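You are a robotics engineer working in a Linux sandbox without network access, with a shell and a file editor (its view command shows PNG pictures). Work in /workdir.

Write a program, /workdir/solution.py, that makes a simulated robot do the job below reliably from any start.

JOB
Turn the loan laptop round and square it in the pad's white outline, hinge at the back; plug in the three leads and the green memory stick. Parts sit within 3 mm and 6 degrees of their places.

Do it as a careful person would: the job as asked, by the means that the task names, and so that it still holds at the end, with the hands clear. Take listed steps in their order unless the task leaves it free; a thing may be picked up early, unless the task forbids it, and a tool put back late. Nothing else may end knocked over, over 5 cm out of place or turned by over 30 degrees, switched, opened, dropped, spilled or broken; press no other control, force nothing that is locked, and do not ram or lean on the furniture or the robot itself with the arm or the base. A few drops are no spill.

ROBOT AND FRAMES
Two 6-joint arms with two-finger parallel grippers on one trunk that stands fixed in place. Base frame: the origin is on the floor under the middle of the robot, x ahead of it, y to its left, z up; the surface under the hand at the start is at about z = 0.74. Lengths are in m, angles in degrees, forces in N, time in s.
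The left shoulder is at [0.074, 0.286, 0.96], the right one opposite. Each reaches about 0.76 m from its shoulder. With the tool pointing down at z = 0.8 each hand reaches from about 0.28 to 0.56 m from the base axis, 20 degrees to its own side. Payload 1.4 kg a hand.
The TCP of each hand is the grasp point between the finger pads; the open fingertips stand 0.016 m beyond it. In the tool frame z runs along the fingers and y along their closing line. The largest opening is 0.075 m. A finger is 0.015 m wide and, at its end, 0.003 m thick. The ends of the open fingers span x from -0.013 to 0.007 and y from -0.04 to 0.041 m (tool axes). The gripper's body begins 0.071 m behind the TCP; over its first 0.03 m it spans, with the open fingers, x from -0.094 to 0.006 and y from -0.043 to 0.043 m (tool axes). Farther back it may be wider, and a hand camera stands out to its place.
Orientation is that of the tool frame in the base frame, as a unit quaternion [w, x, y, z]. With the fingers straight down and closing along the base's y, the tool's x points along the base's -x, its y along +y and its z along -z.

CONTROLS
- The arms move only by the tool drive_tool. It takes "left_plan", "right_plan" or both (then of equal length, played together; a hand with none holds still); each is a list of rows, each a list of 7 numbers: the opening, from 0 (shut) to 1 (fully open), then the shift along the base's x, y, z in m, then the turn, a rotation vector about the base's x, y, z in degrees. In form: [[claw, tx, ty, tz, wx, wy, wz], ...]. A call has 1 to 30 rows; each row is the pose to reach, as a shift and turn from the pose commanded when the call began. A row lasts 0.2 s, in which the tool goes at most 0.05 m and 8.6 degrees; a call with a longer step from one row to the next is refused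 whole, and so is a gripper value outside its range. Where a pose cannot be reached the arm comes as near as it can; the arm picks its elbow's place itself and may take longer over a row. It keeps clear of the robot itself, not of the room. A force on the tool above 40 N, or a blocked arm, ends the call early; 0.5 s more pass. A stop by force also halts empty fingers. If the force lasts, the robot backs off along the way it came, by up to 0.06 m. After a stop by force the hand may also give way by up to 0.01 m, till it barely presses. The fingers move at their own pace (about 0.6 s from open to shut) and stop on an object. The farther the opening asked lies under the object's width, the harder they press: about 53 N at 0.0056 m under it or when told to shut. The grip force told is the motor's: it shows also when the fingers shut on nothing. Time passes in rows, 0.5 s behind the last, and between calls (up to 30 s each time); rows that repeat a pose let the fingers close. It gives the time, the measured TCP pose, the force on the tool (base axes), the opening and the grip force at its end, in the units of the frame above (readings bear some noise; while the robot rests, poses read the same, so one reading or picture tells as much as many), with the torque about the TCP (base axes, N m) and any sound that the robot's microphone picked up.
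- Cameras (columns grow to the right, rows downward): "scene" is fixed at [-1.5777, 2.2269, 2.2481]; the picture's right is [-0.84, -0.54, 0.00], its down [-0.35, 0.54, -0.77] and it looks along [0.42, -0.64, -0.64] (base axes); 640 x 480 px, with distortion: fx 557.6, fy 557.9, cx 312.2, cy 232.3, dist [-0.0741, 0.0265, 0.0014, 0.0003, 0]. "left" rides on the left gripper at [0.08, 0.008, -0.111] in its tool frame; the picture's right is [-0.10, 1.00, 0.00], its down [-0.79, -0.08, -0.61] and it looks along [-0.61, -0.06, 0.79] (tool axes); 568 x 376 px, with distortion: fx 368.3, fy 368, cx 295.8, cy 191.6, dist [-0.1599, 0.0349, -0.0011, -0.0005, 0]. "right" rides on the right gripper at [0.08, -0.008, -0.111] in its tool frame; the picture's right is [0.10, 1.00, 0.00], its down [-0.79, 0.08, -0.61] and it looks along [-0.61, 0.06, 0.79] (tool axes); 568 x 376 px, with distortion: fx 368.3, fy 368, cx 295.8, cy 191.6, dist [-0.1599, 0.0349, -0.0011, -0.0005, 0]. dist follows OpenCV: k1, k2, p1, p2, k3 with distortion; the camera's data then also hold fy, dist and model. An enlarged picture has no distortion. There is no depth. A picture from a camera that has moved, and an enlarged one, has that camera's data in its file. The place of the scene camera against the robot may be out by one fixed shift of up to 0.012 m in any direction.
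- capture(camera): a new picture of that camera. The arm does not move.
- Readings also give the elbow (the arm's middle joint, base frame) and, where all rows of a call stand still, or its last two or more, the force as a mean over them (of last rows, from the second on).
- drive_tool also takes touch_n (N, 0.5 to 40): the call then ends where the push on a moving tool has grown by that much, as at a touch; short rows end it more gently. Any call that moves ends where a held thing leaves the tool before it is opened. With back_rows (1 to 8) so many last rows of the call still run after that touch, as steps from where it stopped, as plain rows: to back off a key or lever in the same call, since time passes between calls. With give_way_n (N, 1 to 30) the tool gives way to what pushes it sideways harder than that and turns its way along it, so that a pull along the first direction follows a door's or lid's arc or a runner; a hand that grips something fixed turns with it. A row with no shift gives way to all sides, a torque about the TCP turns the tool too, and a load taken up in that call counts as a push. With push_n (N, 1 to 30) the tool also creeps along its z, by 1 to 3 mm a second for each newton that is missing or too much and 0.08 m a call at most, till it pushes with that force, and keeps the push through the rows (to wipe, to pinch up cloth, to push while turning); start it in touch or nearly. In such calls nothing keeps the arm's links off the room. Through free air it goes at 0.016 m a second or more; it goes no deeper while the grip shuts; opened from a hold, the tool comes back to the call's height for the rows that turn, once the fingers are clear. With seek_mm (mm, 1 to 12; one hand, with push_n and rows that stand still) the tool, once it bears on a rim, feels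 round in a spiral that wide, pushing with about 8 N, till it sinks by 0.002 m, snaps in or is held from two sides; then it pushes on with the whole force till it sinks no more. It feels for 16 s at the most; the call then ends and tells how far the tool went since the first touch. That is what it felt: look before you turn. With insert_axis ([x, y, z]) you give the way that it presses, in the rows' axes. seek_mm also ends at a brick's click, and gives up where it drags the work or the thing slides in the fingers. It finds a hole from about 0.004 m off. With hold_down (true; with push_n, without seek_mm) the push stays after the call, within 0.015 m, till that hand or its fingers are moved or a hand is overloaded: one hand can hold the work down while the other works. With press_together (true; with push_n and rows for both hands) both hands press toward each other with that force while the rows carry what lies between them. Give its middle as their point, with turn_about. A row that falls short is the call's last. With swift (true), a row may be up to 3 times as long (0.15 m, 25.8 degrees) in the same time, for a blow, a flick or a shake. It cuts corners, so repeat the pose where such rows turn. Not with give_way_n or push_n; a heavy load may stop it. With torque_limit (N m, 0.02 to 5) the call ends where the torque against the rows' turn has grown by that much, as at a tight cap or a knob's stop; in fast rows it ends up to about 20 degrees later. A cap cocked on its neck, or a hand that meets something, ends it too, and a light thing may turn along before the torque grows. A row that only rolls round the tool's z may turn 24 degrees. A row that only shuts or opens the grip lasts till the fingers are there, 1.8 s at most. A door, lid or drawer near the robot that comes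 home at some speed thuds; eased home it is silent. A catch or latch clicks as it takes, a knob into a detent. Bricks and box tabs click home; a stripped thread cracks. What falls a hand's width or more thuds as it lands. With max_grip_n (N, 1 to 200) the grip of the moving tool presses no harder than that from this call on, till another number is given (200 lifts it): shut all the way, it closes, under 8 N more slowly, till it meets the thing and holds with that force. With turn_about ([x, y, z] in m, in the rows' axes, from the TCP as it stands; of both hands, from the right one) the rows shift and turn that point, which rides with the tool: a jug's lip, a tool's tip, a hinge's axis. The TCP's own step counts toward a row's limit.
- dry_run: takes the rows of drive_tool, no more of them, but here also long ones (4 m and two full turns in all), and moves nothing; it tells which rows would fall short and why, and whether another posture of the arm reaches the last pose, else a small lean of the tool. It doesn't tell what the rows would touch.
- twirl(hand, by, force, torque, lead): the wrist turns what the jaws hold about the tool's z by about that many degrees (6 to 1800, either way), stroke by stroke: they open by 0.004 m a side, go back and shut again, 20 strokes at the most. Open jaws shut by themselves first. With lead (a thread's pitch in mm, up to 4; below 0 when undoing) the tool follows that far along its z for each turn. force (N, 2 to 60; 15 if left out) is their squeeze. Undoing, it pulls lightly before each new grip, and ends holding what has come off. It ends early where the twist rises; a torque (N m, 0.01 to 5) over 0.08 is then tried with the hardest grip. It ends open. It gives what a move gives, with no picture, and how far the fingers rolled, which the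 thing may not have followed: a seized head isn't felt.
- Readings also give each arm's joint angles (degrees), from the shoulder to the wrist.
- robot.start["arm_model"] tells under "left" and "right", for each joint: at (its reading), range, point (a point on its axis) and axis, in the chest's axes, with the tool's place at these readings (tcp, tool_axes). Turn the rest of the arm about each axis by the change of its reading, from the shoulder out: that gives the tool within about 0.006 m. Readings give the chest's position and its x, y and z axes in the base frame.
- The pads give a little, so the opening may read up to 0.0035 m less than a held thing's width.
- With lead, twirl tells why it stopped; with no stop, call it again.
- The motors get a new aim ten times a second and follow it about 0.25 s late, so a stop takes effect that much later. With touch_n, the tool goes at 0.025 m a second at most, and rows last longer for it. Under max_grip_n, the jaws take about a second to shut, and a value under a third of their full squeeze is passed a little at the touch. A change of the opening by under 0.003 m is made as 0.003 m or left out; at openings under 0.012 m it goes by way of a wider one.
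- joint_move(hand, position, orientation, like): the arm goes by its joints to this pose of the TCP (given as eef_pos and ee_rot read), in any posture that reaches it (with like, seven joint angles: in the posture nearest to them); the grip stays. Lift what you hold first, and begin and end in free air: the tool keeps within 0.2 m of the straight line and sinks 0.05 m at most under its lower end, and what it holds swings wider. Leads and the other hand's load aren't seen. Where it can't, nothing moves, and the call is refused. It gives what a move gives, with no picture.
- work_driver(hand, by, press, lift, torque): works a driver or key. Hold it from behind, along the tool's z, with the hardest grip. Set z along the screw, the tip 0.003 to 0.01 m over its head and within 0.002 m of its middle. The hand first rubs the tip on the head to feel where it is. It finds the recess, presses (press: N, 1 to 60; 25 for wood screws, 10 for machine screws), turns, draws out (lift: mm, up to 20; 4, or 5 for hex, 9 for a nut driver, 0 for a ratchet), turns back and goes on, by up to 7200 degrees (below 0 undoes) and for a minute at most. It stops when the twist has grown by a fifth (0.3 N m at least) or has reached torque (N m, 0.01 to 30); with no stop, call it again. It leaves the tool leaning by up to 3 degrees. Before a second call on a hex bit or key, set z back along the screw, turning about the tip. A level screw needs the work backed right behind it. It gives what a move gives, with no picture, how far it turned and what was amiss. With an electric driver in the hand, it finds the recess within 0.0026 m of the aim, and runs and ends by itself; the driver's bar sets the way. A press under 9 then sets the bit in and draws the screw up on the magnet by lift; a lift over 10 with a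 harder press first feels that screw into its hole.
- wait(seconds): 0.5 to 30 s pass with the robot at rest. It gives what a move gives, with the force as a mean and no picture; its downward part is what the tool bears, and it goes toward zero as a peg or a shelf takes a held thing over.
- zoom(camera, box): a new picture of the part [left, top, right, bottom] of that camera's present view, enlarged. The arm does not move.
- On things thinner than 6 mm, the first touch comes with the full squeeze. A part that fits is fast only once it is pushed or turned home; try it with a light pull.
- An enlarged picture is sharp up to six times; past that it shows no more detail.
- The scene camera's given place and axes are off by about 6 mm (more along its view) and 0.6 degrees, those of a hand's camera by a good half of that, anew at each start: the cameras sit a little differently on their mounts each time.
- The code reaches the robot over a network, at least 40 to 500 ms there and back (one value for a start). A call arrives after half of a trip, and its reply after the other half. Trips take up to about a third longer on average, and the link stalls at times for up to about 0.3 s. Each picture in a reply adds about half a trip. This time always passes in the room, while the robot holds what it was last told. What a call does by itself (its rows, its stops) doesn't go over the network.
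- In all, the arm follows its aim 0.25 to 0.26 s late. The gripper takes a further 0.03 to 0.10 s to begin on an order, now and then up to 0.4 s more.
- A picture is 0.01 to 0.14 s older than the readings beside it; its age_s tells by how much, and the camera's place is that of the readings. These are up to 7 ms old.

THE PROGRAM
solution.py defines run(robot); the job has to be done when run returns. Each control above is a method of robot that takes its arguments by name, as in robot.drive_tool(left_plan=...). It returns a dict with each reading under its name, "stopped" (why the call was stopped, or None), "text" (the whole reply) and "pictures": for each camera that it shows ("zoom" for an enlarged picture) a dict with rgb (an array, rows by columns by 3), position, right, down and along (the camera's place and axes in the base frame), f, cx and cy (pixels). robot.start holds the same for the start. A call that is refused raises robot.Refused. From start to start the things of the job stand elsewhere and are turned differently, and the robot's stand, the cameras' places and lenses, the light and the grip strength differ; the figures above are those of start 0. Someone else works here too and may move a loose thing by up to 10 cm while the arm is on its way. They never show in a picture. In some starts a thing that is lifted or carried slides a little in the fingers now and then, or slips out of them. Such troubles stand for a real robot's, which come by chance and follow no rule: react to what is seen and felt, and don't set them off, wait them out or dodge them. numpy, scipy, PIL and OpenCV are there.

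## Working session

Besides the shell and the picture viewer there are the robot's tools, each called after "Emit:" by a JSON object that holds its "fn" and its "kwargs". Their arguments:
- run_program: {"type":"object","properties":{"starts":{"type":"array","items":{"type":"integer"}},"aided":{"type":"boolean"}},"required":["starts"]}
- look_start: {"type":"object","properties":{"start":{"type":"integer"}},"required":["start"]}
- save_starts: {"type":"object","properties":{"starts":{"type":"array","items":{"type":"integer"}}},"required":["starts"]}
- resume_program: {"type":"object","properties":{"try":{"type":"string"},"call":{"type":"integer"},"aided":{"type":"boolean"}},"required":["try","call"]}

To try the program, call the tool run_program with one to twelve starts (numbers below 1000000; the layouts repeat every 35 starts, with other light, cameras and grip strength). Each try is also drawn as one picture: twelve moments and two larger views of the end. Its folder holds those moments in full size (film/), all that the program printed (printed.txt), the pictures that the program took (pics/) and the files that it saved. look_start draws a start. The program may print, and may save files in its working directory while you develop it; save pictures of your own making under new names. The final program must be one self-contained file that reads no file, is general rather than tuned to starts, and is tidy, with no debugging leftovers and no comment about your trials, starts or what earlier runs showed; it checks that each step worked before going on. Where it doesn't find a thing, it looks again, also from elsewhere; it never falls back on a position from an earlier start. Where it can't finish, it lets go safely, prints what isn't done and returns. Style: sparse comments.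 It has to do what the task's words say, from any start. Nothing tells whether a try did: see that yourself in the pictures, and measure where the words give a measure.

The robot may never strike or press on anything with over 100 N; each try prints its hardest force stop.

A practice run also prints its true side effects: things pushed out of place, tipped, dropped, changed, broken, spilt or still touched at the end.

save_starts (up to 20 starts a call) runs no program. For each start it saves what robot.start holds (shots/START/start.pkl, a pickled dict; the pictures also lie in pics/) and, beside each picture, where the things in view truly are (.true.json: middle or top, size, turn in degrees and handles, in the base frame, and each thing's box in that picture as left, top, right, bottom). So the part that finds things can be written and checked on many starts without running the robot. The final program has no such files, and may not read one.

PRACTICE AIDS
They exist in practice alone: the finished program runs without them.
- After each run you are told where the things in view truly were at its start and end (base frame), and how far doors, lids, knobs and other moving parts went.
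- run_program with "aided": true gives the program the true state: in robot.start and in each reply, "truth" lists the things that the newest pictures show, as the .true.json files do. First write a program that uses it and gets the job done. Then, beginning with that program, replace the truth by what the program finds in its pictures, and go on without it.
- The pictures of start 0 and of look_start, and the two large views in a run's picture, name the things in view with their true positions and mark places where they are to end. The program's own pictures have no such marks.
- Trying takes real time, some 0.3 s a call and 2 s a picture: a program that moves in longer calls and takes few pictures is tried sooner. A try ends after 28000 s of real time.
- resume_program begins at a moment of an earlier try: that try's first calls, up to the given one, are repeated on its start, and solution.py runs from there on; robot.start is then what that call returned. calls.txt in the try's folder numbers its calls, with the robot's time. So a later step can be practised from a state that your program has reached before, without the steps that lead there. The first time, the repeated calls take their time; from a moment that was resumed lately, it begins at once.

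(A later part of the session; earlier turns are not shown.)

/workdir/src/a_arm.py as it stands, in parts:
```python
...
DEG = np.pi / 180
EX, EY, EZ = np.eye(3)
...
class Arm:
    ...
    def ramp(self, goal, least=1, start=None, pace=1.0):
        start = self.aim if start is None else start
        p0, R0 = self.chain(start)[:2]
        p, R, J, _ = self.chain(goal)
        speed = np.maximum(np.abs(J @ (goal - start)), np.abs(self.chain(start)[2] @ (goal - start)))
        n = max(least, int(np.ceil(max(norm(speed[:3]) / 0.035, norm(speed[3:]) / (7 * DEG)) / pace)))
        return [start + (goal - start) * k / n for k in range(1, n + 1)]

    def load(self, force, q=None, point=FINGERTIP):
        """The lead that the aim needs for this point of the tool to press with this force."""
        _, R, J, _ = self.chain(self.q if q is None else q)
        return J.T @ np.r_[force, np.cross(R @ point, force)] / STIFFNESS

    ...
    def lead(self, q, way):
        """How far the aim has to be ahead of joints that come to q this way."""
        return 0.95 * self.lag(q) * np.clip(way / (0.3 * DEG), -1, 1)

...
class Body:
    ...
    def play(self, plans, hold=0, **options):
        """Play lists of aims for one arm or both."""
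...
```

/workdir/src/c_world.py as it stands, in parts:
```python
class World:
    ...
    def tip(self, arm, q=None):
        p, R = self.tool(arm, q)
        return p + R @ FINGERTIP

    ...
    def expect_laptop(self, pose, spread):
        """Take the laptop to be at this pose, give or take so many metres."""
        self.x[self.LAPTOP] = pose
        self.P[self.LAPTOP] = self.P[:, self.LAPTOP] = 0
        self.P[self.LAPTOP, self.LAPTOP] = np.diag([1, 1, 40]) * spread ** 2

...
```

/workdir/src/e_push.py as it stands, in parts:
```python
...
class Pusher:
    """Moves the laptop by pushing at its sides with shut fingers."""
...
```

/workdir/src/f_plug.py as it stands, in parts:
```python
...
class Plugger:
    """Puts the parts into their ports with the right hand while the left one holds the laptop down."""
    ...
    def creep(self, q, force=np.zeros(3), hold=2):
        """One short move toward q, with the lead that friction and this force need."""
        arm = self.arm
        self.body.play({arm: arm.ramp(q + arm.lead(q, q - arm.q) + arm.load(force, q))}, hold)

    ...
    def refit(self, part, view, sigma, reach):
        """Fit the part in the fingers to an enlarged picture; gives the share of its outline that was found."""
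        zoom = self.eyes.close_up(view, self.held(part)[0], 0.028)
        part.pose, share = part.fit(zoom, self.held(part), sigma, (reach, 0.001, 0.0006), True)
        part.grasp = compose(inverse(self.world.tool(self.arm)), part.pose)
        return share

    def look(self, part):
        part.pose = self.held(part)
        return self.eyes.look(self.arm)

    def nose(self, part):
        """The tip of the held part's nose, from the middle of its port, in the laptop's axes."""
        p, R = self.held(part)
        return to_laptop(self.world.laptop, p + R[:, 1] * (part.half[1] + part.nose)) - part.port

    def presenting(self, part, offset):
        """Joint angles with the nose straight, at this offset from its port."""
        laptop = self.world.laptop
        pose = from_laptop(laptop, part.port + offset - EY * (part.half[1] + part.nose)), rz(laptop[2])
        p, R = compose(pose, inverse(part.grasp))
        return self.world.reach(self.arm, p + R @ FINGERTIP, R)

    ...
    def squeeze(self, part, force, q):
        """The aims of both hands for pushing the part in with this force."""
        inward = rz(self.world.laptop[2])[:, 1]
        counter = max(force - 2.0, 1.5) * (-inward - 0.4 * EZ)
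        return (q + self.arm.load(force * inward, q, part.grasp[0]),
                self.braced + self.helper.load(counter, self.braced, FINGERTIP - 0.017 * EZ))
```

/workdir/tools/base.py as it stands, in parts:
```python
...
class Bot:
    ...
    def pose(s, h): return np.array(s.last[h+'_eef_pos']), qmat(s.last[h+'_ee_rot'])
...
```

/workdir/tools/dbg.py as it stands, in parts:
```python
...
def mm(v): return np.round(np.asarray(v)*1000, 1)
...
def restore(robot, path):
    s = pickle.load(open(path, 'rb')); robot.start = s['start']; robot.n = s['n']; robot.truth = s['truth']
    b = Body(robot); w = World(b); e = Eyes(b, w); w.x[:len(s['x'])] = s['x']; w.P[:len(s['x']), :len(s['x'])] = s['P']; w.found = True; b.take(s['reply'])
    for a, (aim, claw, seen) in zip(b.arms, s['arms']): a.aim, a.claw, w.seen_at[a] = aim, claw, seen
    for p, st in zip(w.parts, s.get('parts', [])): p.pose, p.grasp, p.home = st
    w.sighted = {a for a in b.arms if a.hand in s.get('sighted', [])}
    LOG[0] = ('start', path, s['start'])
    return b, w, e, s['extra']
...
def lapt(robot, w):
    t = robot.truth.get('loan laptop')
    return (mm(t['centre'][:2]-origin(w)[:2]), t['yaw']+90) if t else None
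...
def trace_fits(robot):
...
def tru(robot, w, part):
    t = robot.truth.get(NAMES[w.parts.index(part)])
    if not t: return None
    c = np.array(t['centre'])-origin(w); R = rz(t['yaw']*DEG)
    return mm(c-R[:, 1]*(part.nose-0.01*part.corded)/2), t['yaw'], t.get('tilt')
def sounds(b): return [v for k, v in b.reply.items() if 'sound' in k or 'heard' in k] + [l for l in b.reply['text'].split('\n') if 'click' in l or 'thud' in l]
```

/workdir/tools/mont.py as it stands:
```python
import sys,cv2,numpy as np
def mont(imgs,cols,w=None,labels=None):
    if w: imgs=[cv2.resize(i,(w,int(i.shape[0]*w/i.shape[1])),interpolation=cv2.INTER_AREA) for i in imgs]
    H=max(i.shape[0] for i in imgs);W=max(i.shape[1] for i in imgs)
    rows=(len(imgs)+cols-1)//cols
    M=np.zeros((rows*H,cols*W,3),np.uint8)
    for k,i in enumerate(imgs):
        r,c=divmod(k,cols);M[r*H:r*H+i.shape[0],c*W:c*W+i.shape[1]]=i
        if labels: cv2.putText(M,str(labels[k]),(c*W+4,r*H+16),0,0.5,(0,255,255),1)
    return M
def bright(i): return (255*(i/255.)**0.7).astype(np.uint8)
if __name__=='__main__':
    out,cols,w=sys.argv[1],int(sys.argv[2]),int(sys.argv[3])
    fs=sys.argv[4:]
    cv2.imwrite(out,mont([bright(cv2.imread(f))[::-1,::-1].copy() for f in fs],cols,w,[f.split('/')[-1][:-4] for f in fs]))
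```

View /workdir/runs/021_start18/fits0.png

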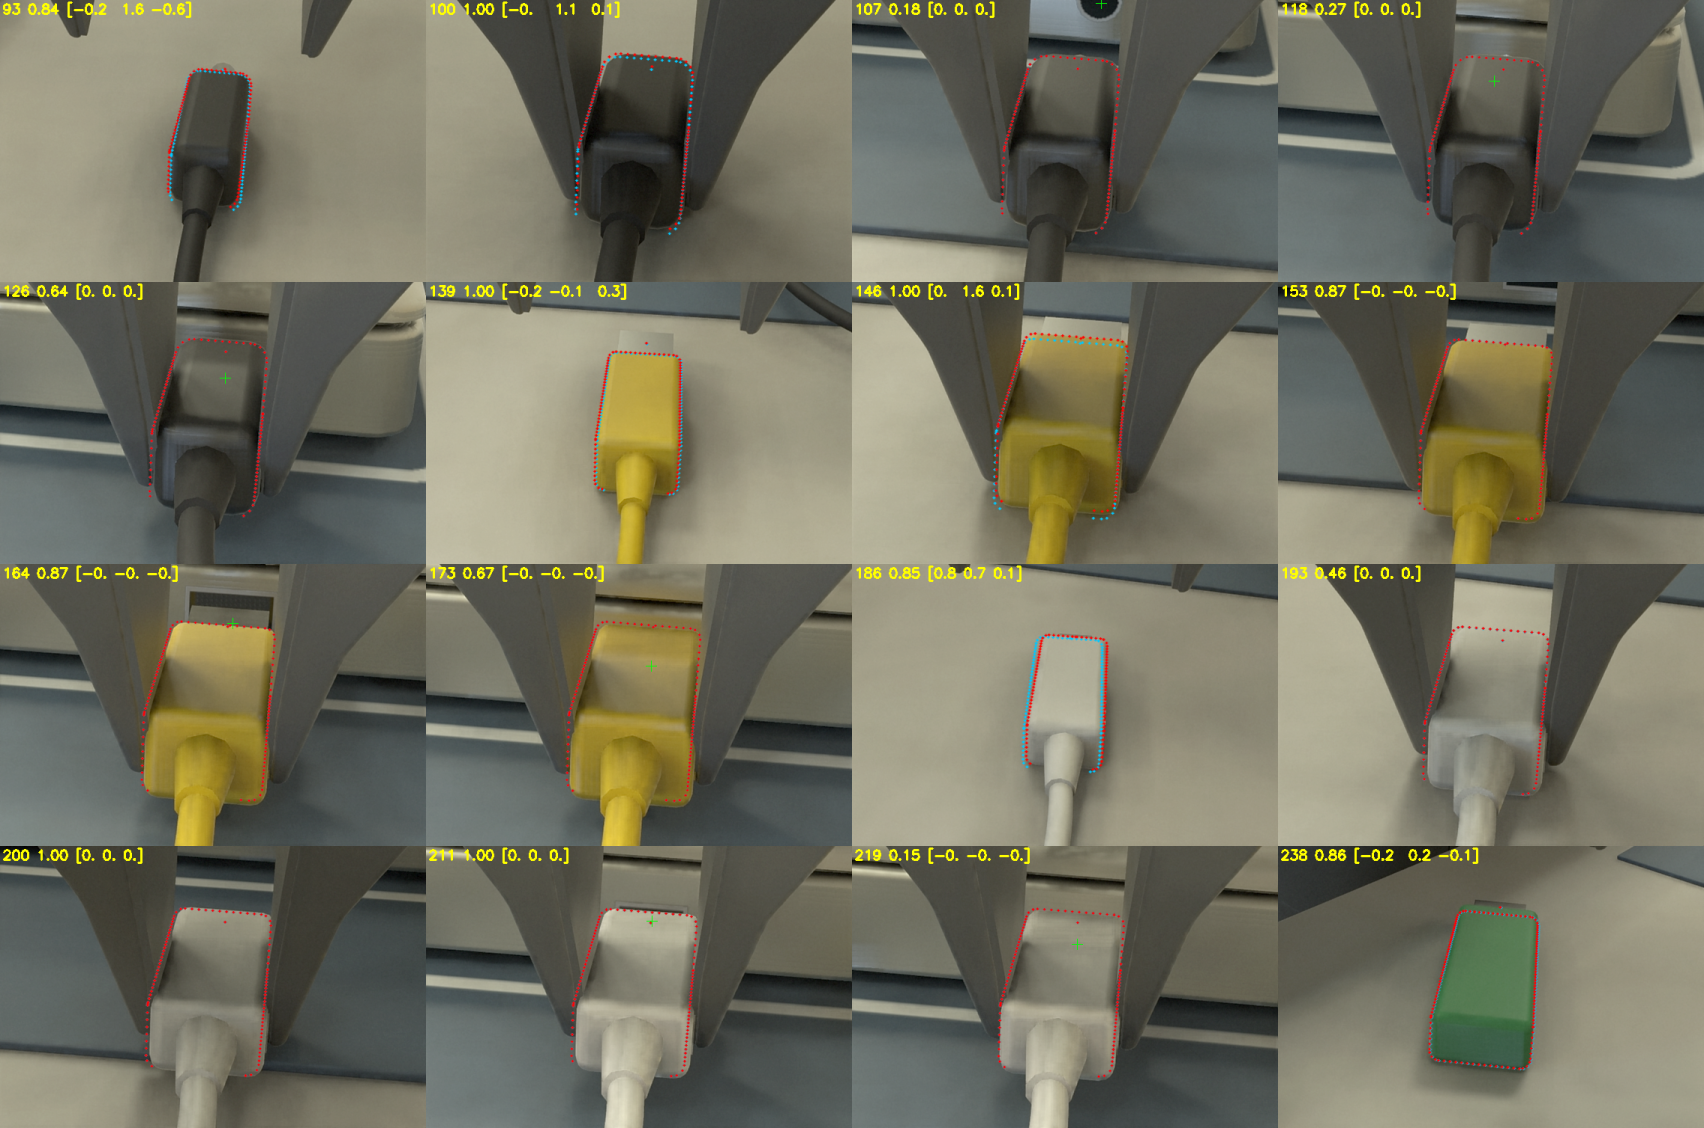

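```bash
cd /workdir && cat > /tmp/a.py <<'E'
from lib import *
log=pickle.load(open('runs/021_start18/log.pkl','rb'))
for i,(n,kw,r) in enumerate(log):
    if isinstance(r,dict) and ('snap' in r.get('text','') or 'out of reach' in r.get('text','')): print(i,n,[(k,v) for k,v in r.items() if k not in('text','truth','pictures') and not k.startswith(('left_','right_'))])
    if n=='dry_run' and 'every row' not in r: print(i,r[:300])
E
./py /tmp/a.py; cat > tools/e14.py <<'E'
def go(robot):
    b, w, e, x = restore(robot, '/workdir/runs/021_start18/snap_before_white.pkl'); A = b.right; L = b.left; g = Plugger(Pusher(e)); trace_fits(robot)
    g.braced = x['braced']; part = w.parts[2]
    def state(tag):
        v = g.look(part); gr = part.grasp; g.refit(part, v, np.array([0.0001, 0.002, 0.0004, 1*DEG, 0.1*DEG, 0.1*DEG]), 0.001); part.grasp = gr
        print(tag, robot.n, 'nose', mm(g.nose(part)), mm(part.pose[0]), tru(robot, w, part), int(v.sound), len(v.ports), 'lap', lapt(robot, w), mm(w.laptop))
    for dx, dz in ((0, 4), (5, 0), (0, -4), (0, 2.5), (3.5, 0), (0, -2.5), (2.5, 0), (0, -1.5), (0, 0)):
        o = np.array([dx, 0, dz])/1000; print('== offset', dx, dz)
        for y in (-0.005, -0.003, -0.001, 0.001, 0.003):
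            g.creep(g.presenting(part, o+y*EY))
        print(mm(g.nose(part)))
        for F in (2, 5, 9, 14, 20, 27):
            y = g.nose(part)[1]; q = g.presenting(part, o+(y+0.001)*EY); a, l = g.squeeze(part, F, q)
            b.play({A: A.ramp(a+A.lead(q, q-A.q), 3), L: L.ramp(l, 3)}, 2)
            print(F, mm(g.nose(part)), A.force, L.force, mm(w.tip(L)), sounds(b))
            if sounds(b): return
        a, l = g.squeeze(part, 0, A.q); b.play({A: A.ramp(a, 5), L: L.ramp(l, 5)}, 2); print('relaxed', mm(g.nose(part)), A.force)
        w.expect_laptop(w.laptop, 0.001); state('end')
        g.creep(g.presenting(part, o-0.008*EY)); print('back', mm(g.nose(part)))
E
./build tools/dbg.py tools/e14.py
```

```text
Traceback (most recent call last):
  File "/tmp/a.py", line 5, in <module>
    if n=='dry_run' and 'every row' not in r: print(i,r[:300])
                                                      ~^^^^^^
KeyError: slice(None, 300, None)
```

Emit:
{"fn": "resume_program", "kwargs": {"try": "021_start18", "call": 204, "aided": true}}

```text
start 18: the program ran to its end; ended at 485 s after 114 calls; force stops 0; side effects: loan screen is still touched; loan laptop lid is still touched; picture: runs/022_start18/film.png
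truly, at the start (base frame, m): loan laptop middle [0.415, 0.28, 0.751], turned -95.0 degrees; black power plug middle [0.493, -0.189, 0.746], turned -2.0 degrees; yellow network plug middle [0.422, -0.13, 0.746], turned 0.0 degrees; white screen plug middle [0.349, -0.139, 0.745], turned 7.0 degrees; white screen lead middle [0.495, -0.3, 0.743]; yellow network lead middle [0.537, -0.251, 0.743]; loan laptop lid middle [0.414, 0.281, 0.764], turned to -0.0 degrees (shut 0.0, open 110.0); black power lead middle [0.586, -0.23, 0.743]
truly, at the end (base frame, m): loan laptop middle [0.371, 0.145, 0.751], turned -90.0 degrees; black power plug middle [0.454, -0.032, 0.752], turned 3.0 degrees; yellow network plug middle [0.401, -0.03, 0.752], turned 1.0 degrees; white screen plug middle [0.349, -0.033, 0.752], turned 0.0 degrees; loan laptop lid middle [0.369, 0.145, 0.764], turned to -0.0 degrees (shut 0.0, open 110.0); yellow network lead middle [0.529, -0.18, 0.744]; white screen lead middle [0.487, -0.229, 0.744]; black power lead middle [0.571, -0.135, 0.745]; loan desk leaflet middle [0.734, 0.27, 0.873], turned -90.0 degrees
truly, parts that move: loan laptop lid turns from 0 (shut) to 110 (open) degrees: -0 at the start, -0 to -0 on the way, -0 at the end
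0.4] [-20.4 169.5   5.1] []
5 [4.5 3.1 1. ] [-0.2 -7.2  0.3] [-0.5  2.6 -0.4] [-20.2 169.1   4.8] []
9 [4.5 4.2 1.7] [ -2.  -10.1   0.1] [-0.4  5.7  0.2] [-20.2 168.1   4.4] []
14 [4.7 5.6 2.2] [ -1.4 -15.1   1.5] [-0.4 11.   4.1] [-20.1 166.8   4.1] []
20 [4.8 7.4 3.3] [ -1.8 -21.3   0.2] [-1.1 16.4  5.6] [-19.8 165.6   3.9] []
27 [5.3 9.7 3.9] [ -0.9 -27.7   0.3] [ 0.9 23.  12. ] [-19.4 163.9   3.5] []
relaxed [4.8 1.7 0.4] [-0.5 -1.6 -0.4]
     fit 278 white 1.0 [0.  0.1 0. ] [ 0.2 -0.  -0. ]
end 278 nose [5.2 1.8 0.5] [ -17.1 -179.9   11.2] (array([ -16. , -183.3,   12. ]), -1.0, 90) 1 1 lap (array([-0., -0.]), 0.0) [ 0.7  0.5 -4.9]
back [  2.4 -10.8  -3.8]
== offset 0 -2.5
[ 1.4  1.  -0.8]
2 [ 1.1  2.  -0.5] [ 1.4 -0.7  1.7] [0.7 0.6 0.4] [-20.8 169.7   4.7] []
5 [ 1.2  3.1 -0.4] [ 0.2 -6.8  2.6] [ 1.1  3.1 -0.5] [-20.7 169.1   4.4] []
9 [1.4 4.2 0.1] [ -0.3 -11.    1.7] [0.6 5.7 1.9] [-20.1 168.1   4.2] []
14 [1.6 5.7 0.8] [ -2.5 -16.6   2.3] [ 0.3 11.8  2.2] [-19.9 167.2   4. ] []
20 [1.6 7.7 1.7] [ -3.8 -23.1   2.6] [-0.3 15.8  4.7] [-19.7 165.3   3.7] []
27 [2.  9.7 2.6] [ -3.6 -31.6   2.4] [ 1.6 23.9  7.9] [-19.2 163.8   3.4] []
relaxed [ 1.5  1.9 -0.9] [-0.4 -1.8  0.2]
     fit 293 white 1.0 [0.  0.2 0. ] [ 0.2 -0.   0. ]
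end 293 nose [ 1.2  1.7 -0.9] [ -21.  -179.9    9.7] (array([ -20. , -183.3,   11. ]), -1.0, 90) 1 1 lap (array([ 1., -0.]), 0.0) [ 0.8  0.6 -3.7]
back [ 0.8 -9.5 -5.7]
== offset 2.5 0
[ 1.   0.2 -0.8]
2 [2.7 1.8 0.8] [ 0.4 -1.5  0.5] [0.6 2.1 0.6] [-20.8 169.6   4.9] []
5 [2.3 2.8 0.9] [-0.7 -5.5  0. ] [0.8 2.4 1.1] [-20.5 169.1   4.8] []
9 [2.4 4.2 1.4] [ -2.7 -10.7   0.9] [0.1 6.7 0. ] [-20.1 168.3   4.2] []
14 [2.2 5.3 1.8] [ -3.5 -15.7   0.8] [ 0.2 11.8  1.8] [-19.8 166.9   4.2] []
20 [2.4 7.4 2.6] [ -3.1 -24.    2.6] [-0.7 17.1  3.9] [-19.6 165.3   3.8] []
27 [2.9 9.7 3.7] [ -2.9 -30.    0.7] [-1.7 21.9  7.4] [-19.5 163.9   3.4] []
relaxed [2.6 1.6 0.4] [ 0.3 -1.1  0.4]
     fit 308 white 1.0 [0.  0.2 0. ] [ 0.2  0.  -0. ]
end 308 nose [2.7 1.5 0.4] [ -19.4 -180.1   11. ] (array([ -19. , -183.3,   12. ]), -1.0, 90) 1 1 lap (array([ 1., -0.]), 0.0) [ 0.8  0.6 -4. ]
back [ -0.5 -11.3  -4. ]
== offset 0 -1.5
[ 0.3  0.9 -1.1]
2 [ 0.5  1.4 -0.3] [-0.4 -2.5  0.5] [0.9 1.9 0.3] [-20.9 169.5   4.6] []
5 [ 0.3  3.3 -0.3] [ 0.  -3.8 -1.3] [0.3 3.1 0.8] [-20.4 169.1   4.6] []
9 [-0.1  6.1  0.2] [-2.2 -8.5  0.7] [0.3 7.4 1.9] [-20.1 168.2   4.2] []
14 [-0.3 11.6  1. ] [ -1.7 -15.3   1.2] [ 0.7 12.5  4.1] [-19.8 166.9   3.9] ['snap']
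```

```bash
cd /workdir && ls && wc -l src/* tools/* && cat src/a_arm.py
```

```text
__pycache__
build
pics
py
runs
shots
solution.py
src
start0
tools
view
   208 src/a_arm.py
   379 src/b_view.py
   149 src/b_wparts.py
   196 src/c_world.py
   110 src/d_look.py
   167 src/e_push.py
   152 src/f_plug.py
    67 tools/arm.py
    51 tools/ba.py
    45 tools/base.py
    25 tools/cam.py
    63 tools/dbg.py
    27 tools/e1.py
    19 tools/e10.py
    18 tools/e11.py
    13 tools/e12.py
    30 tools/e13.py
    19 tools/e14.py
    31 tools/e2.py
    20 tools/e3.py
    31 tools/e4.py
    15 tools/e5.py
    31 tools/e6.py
    30 tools/e7.py
    43 tools/e8.py
    40 tools/e9.py
    34 tools/kin.py
    47 tools/lib.py
    15 tools/mont.py
    15 tools/plot.py
    17 tools/summ.py
    18 tools/t1.py
    13 tools/t_all.py
    18 tools/t_find.py
    33 tools/t_lag.py
    16 tools/t_plan.py
    12 tools/t_rep.py
    15 tools/t_track.py
   250 tools/vis.py
  2482 total
"""Square the loan laptop in the pad's outline, then plug in its three leads and the memory stick.

Places are in the pad's frame (origin in the middle of the outline, x to the back) unless named otherwise.
"""
import copy
import itertools

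import cv2
import numpy as np
from scipy.ndimage import gaussian_filter1d, map_coordinates
from scipy.spatial.transform import Rotation

DEG = np.pi / 180
EX, EY, EZ = np.eye(3)
DOWN = np.diag([-1.0, 1.0, -1.0])
norm = np.linalg.norm

OPENING = 0.075
FINGERTIP = np.array([0.005, 0, 0.016])
FINGER = np.array([[x, side * y, z] for side in (-1, 1) for x, y, z in (
    (0.001, 0.003, 0), (-0.006, 0.003, 0), (0.002, 0.007, -0.017), (-0.014, 0.007, -0.017))])
STIFFNESS = np.array([80.0, 80.0, 80.0, 10.0, 10.0, 10.0])
LAG = np.array([0.25, 0.7, 0.75, 0.6, 0.62, 0.55]) * DEG


class Trouble(Exception):
    """A step did not work."""


def rmat(v):
    return Rotation.from_rotvec(v).as_matrix()


def rvec(R):
    return Rotation.from_matrix(R).as_rotvec()


def skew(a):
    return np.array([[0, -a[2], a[1]], [a[2], 0, -a[0]], [-a[1], a[0], 0]])


def about(axis, angle):
    K = skew(axis)
    return np.eye(3) + np.sin(angle) * K + (1 - np.cos(angle)) * K @ K


def rz(angle):
    return about(EZ, angle)


def wrap(angle):
    return (angle + np.pi) % (2 * np.pi) - np.pi


def unit(v):
    return v / (norm(v, axis=-1, keepdims=True) + 1e-12)


class Arm:
    """One soft arm, commanded joint by joint: q is where it reads, aim is what it was last told."""

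    def __init__(self, robot, hand):
        self.robot, self.hand = robot, hand
        self.side = 1 if hand == 'left' else -1
        model, chest = robot.start['arm_model'][hand], np.array(robot.start['chest position'])
        self.used = [i for i, a in enumerate(model['axis']) if norm(a) > 0.5]
        self.zero = np.array(model['at'])[self.used] * DEG
        self.limits = np.array(model['range'])[self.used] * DEG
        self.points = np.array(model['point'])[self.used] + chest
        self.axes = unit(np.array(model['axis'])[self.used])
        self.tcp = np.array(model['tcp']) + chest
        self.tool = rmat(rvec(np.array(model['tool_axes']).T))
        tcp, R, _, P = self.chain(np.array([0, 0, 90, 90, 90, 0]) * DEG)
        self.shoulder, self.upper, self.fore = P[1], P[2] - P[1], P[3] - P[2]
        self.drop = P[3, 2] - P[4, 2]
        self.wrist = (np.array([P[3, 0], P[3, 1], P[4, 2]]) - tcp) @ R
        self.read(robot.start)
        self.aim, self.claw = self.q.copy(), min(1.0, self.gap / OPENING)

    def chain(self, q):
        """Base-frame TCP, tool axes, Jacobian and joint places."""
        R, t, axes, points = np.eye(3), np.zeros(3), [], []
        for axis, point, angle in zip(self.axes, self.points, q - self.zero):
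            axes.append(R @ axis)
            points.append(R @ point + t)
            turn = about(axis, angle)
            t, R = t + R @ (point - turn @ point), R @ turn
        tcp, axes, points = R @ self.tcp + t, np.array(axes), np.array(points)
        return tcp, R @ self.tool, np.vstack([np.cross(axes, tcp - points).T, axes.T]), points

    def solve(self, p, R):
        """Joint angles for base-frame poses, and their least distance from a limit (below 0: out of reach)."""
        w = p + R @ self.wrist - self.points[0]
        heading = np.arctan2(w[..., 1], w[..., 0])
        out = np.stack([np.cos(heading), np.sin(heading), 0 * heading], -1)
        across = np.cross(EZ, out)
        z = R[..., 2]
        pitch = np.arctan2((z * out).sum(-1), z[..., 2]) % (2 * np.pi)
        r = norm(w[..., :2], axis=-1) - (self.shoulder - self.points[0])[0] - self.drop * np.sin(pitch)
        h = w[..., 2] + (self.points[0] - self.shoulder)[2] - self.drop * np.cos(pitch)
        a, b = norm(self.upper), norm(self.fore)
        cos = (r * r + h * h - a * a - b * b) / (2 * a * b)
        bend = np.arccos(np.clip(cos, -1, 1))
        lift = np.arctan2(r, h) - np.arctan2(b * np.sin(bend), a + b * np.cos(bend))
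        elbow = bend + np.arctan2(self.fore[2], self.fore[0])
        hinge = np.cos(pitch)[..., None] * out - np.sin(pitch)[..., None] * EZ
        roll = np.arctan2((R[..., 1] * hinge).sum(-1), (R[..., 0] * hinge).sum(-1))
        lean = np.arcsin(np.clip((z * across).sum(-1), -1, 1))
        q = np.stack([-self.side * heading, lift, elbow, pitch - lift - elbow,
                      np.pi / 2 + self.side * lean, self.side * roll], -1)
        margin = np.minimum(q - self.limits[:, 0], self.limits[:, 1] - q).min(-1)
        return q, np.minimum(margin, np.where(cos < 1, bend - 15 * DEG, -cos))

    def read(self, reply):
        q = np.array(reply[self.hand + '_joint angles'])[self.used] * DEG
        tcp, R, J, _ = self.chain(q)
        told = Rotation.from_quat(np.roll(reply[self.hand + '_ee_rot'], -1)).as_matrix()
        weight = np.repeat([1 / 1e-4, 1 / 1.2e-3], 3)
        error = np.r_[reply[self.hand + '_eef_pos'] - tcp, rvec(told @ R.T)] * weight
        J = J * weight[:, None]
        self.q = q + np.linalg.solve(J.T @ J + np.eye(6) / 7e-4 ** 2, J.T @ error)
        self.gap = reply[self.hand + '_finger_gap']
        self.force = np.array(reply[self.hand + '_wrist_force'])

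    def rows(self, aims):
        p0, R0 = self.chain(self.aim)[:2]
        poses = [self.chain(aim)[:2] for aim in aims]
        return [[self.claw, *map(float, p - p0), *map(float, rvec(R @ R0.T) / DEG)] for p, R in poses]

    def ramp(self, goal, least=1, start=None, pace=1.0):
        start = self.aim if start is None else start
        p0, R0 = self.chain(start)[:2]
        p, R, J, _ = self.chain(goal)
        speed = np.maximum(np.abs(J @ (goal - start)), np.abs(self.chain(start)[2] @ (goal - start)))
        n = max(least, int(np.ceil(max(norm(speed[:3]) / 0.035, norm(speed[3:]) / (7 * DEG)) / pace)))
        return [start + (goal - start) * k / n for k in range(1, n + 1)]

    def load(self, force, q=None, point=FINGERTIP):
        """The lead that the aim needs for this point of the tool to press with this force."""
        _, R, J, _ = self.chain(self.q if q is None else q)
        return J.T @ np.r_[force, np.cross(R @ point, force)] / STIFFNESS

    def lag(self, q):
        """How far friction holds each joint back; the shoulder's grows with its load."""
        return LAG + np.eye(6)[1] * 0.7 * DEG * max(np.sin(q[1]), 0)

    def lead(self, q, way):
        """How far the aim has to be ahead of joints that come to q this way."""
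        return 0.95 * self.lag(q) * np.clip(way / (0.3 * DEG), -1, 1)

    def step(self, shift):
        """The joints' turn that shifts the tool by a little."""
        return np.linalg.solve(self.chain(self.q)[2], np.r_[shift, 0, 0, 0])



class Body:
    """Both arms, and the calls that move them."""

    def __init__(self, robot):
        self.robot = robot
        self.left, self.right = self.arms = [Arm(robot, hand) for hand in ('left', 'right')]
        self.reply = robot.start

    def take(self, reply):
        self.reply = reply
        for arm in self.arms:
            arm.read(reply)

    def anchor(self, arm, q):
        """Go to q by an absolute move, after which the aim is known."""
        p, R = arm.chain(q)[:2]
        like = np.zeros(7)
        like[arm.used] = q / DEG
        turn = np.roll(Rotation.from_matrix(R).as_quat(), 1)
        self.take(self.robot.joint_move(hand=arm.hand, position=p.tolist(), orientation=turn.tolist(),
                                        like=like.tolist()))
        arm.aim = q.copy()

    def play(self, plans, hold=0, **options):
        """Play lists of aims for one arm or both."""
        length = max(map(len, plans.values())) + hold
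        plans = {arm: aims + aims[-1:] * (length - len(aims)) for arm, aims in plans.items()}
        for k in range(0, length, 30):
            self.take(self.robot.drive_tool(**{arm.hand + '_plan': arm.rows(aims[k:k + 30])
                                               for arm, aims in plans.items()}, **options))
            for arm, aims in plans.items():
                arm.aim = aims[k:k + 30][-1].copy()
            why = self.reply['stopped'] or next((key for key in self.reply if 'out of reach' in key), None)
            if why:
                for arm in plans:
                    self.take(self.robot.drive_tool(**{arm.hand + '_plan': [[arm.claw, 0, 0, 0.02, 0, 0, 0]]}))
                    self.anchor(arm, np.clip(arm.q, arm.limits[:, 0] + DEG, arm.limits[:, 1] - DEG))
                raise Trouble(f'a move ended early: {why}')

    def can_go(self, arm, *path):
        return 'every row is in reach' in self.robot.dry_run(**{arm.hand + '_plan': arm.rows(path)})

    def go(self, arm, *path, hold=2, pace=1.0):
        aims = [arm.aim]
        for q in path[:-1]:
            aims += arm.ramp(q, start=aims[-1], pace=pace)
        last = path[-1] + arm.lead(path[-1], path[-1] - (path[-2] if len(path) > 1 else arm.q))
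        self.play({arm: aims[1:] + arm.ramp(last, start=aims[-1], pace=pace)}, hold)

    def grip(self, arm, width, hold=3):
        arm.claw = width / OPENING
        self.play({arm: [arm.aim]}, hold)
```

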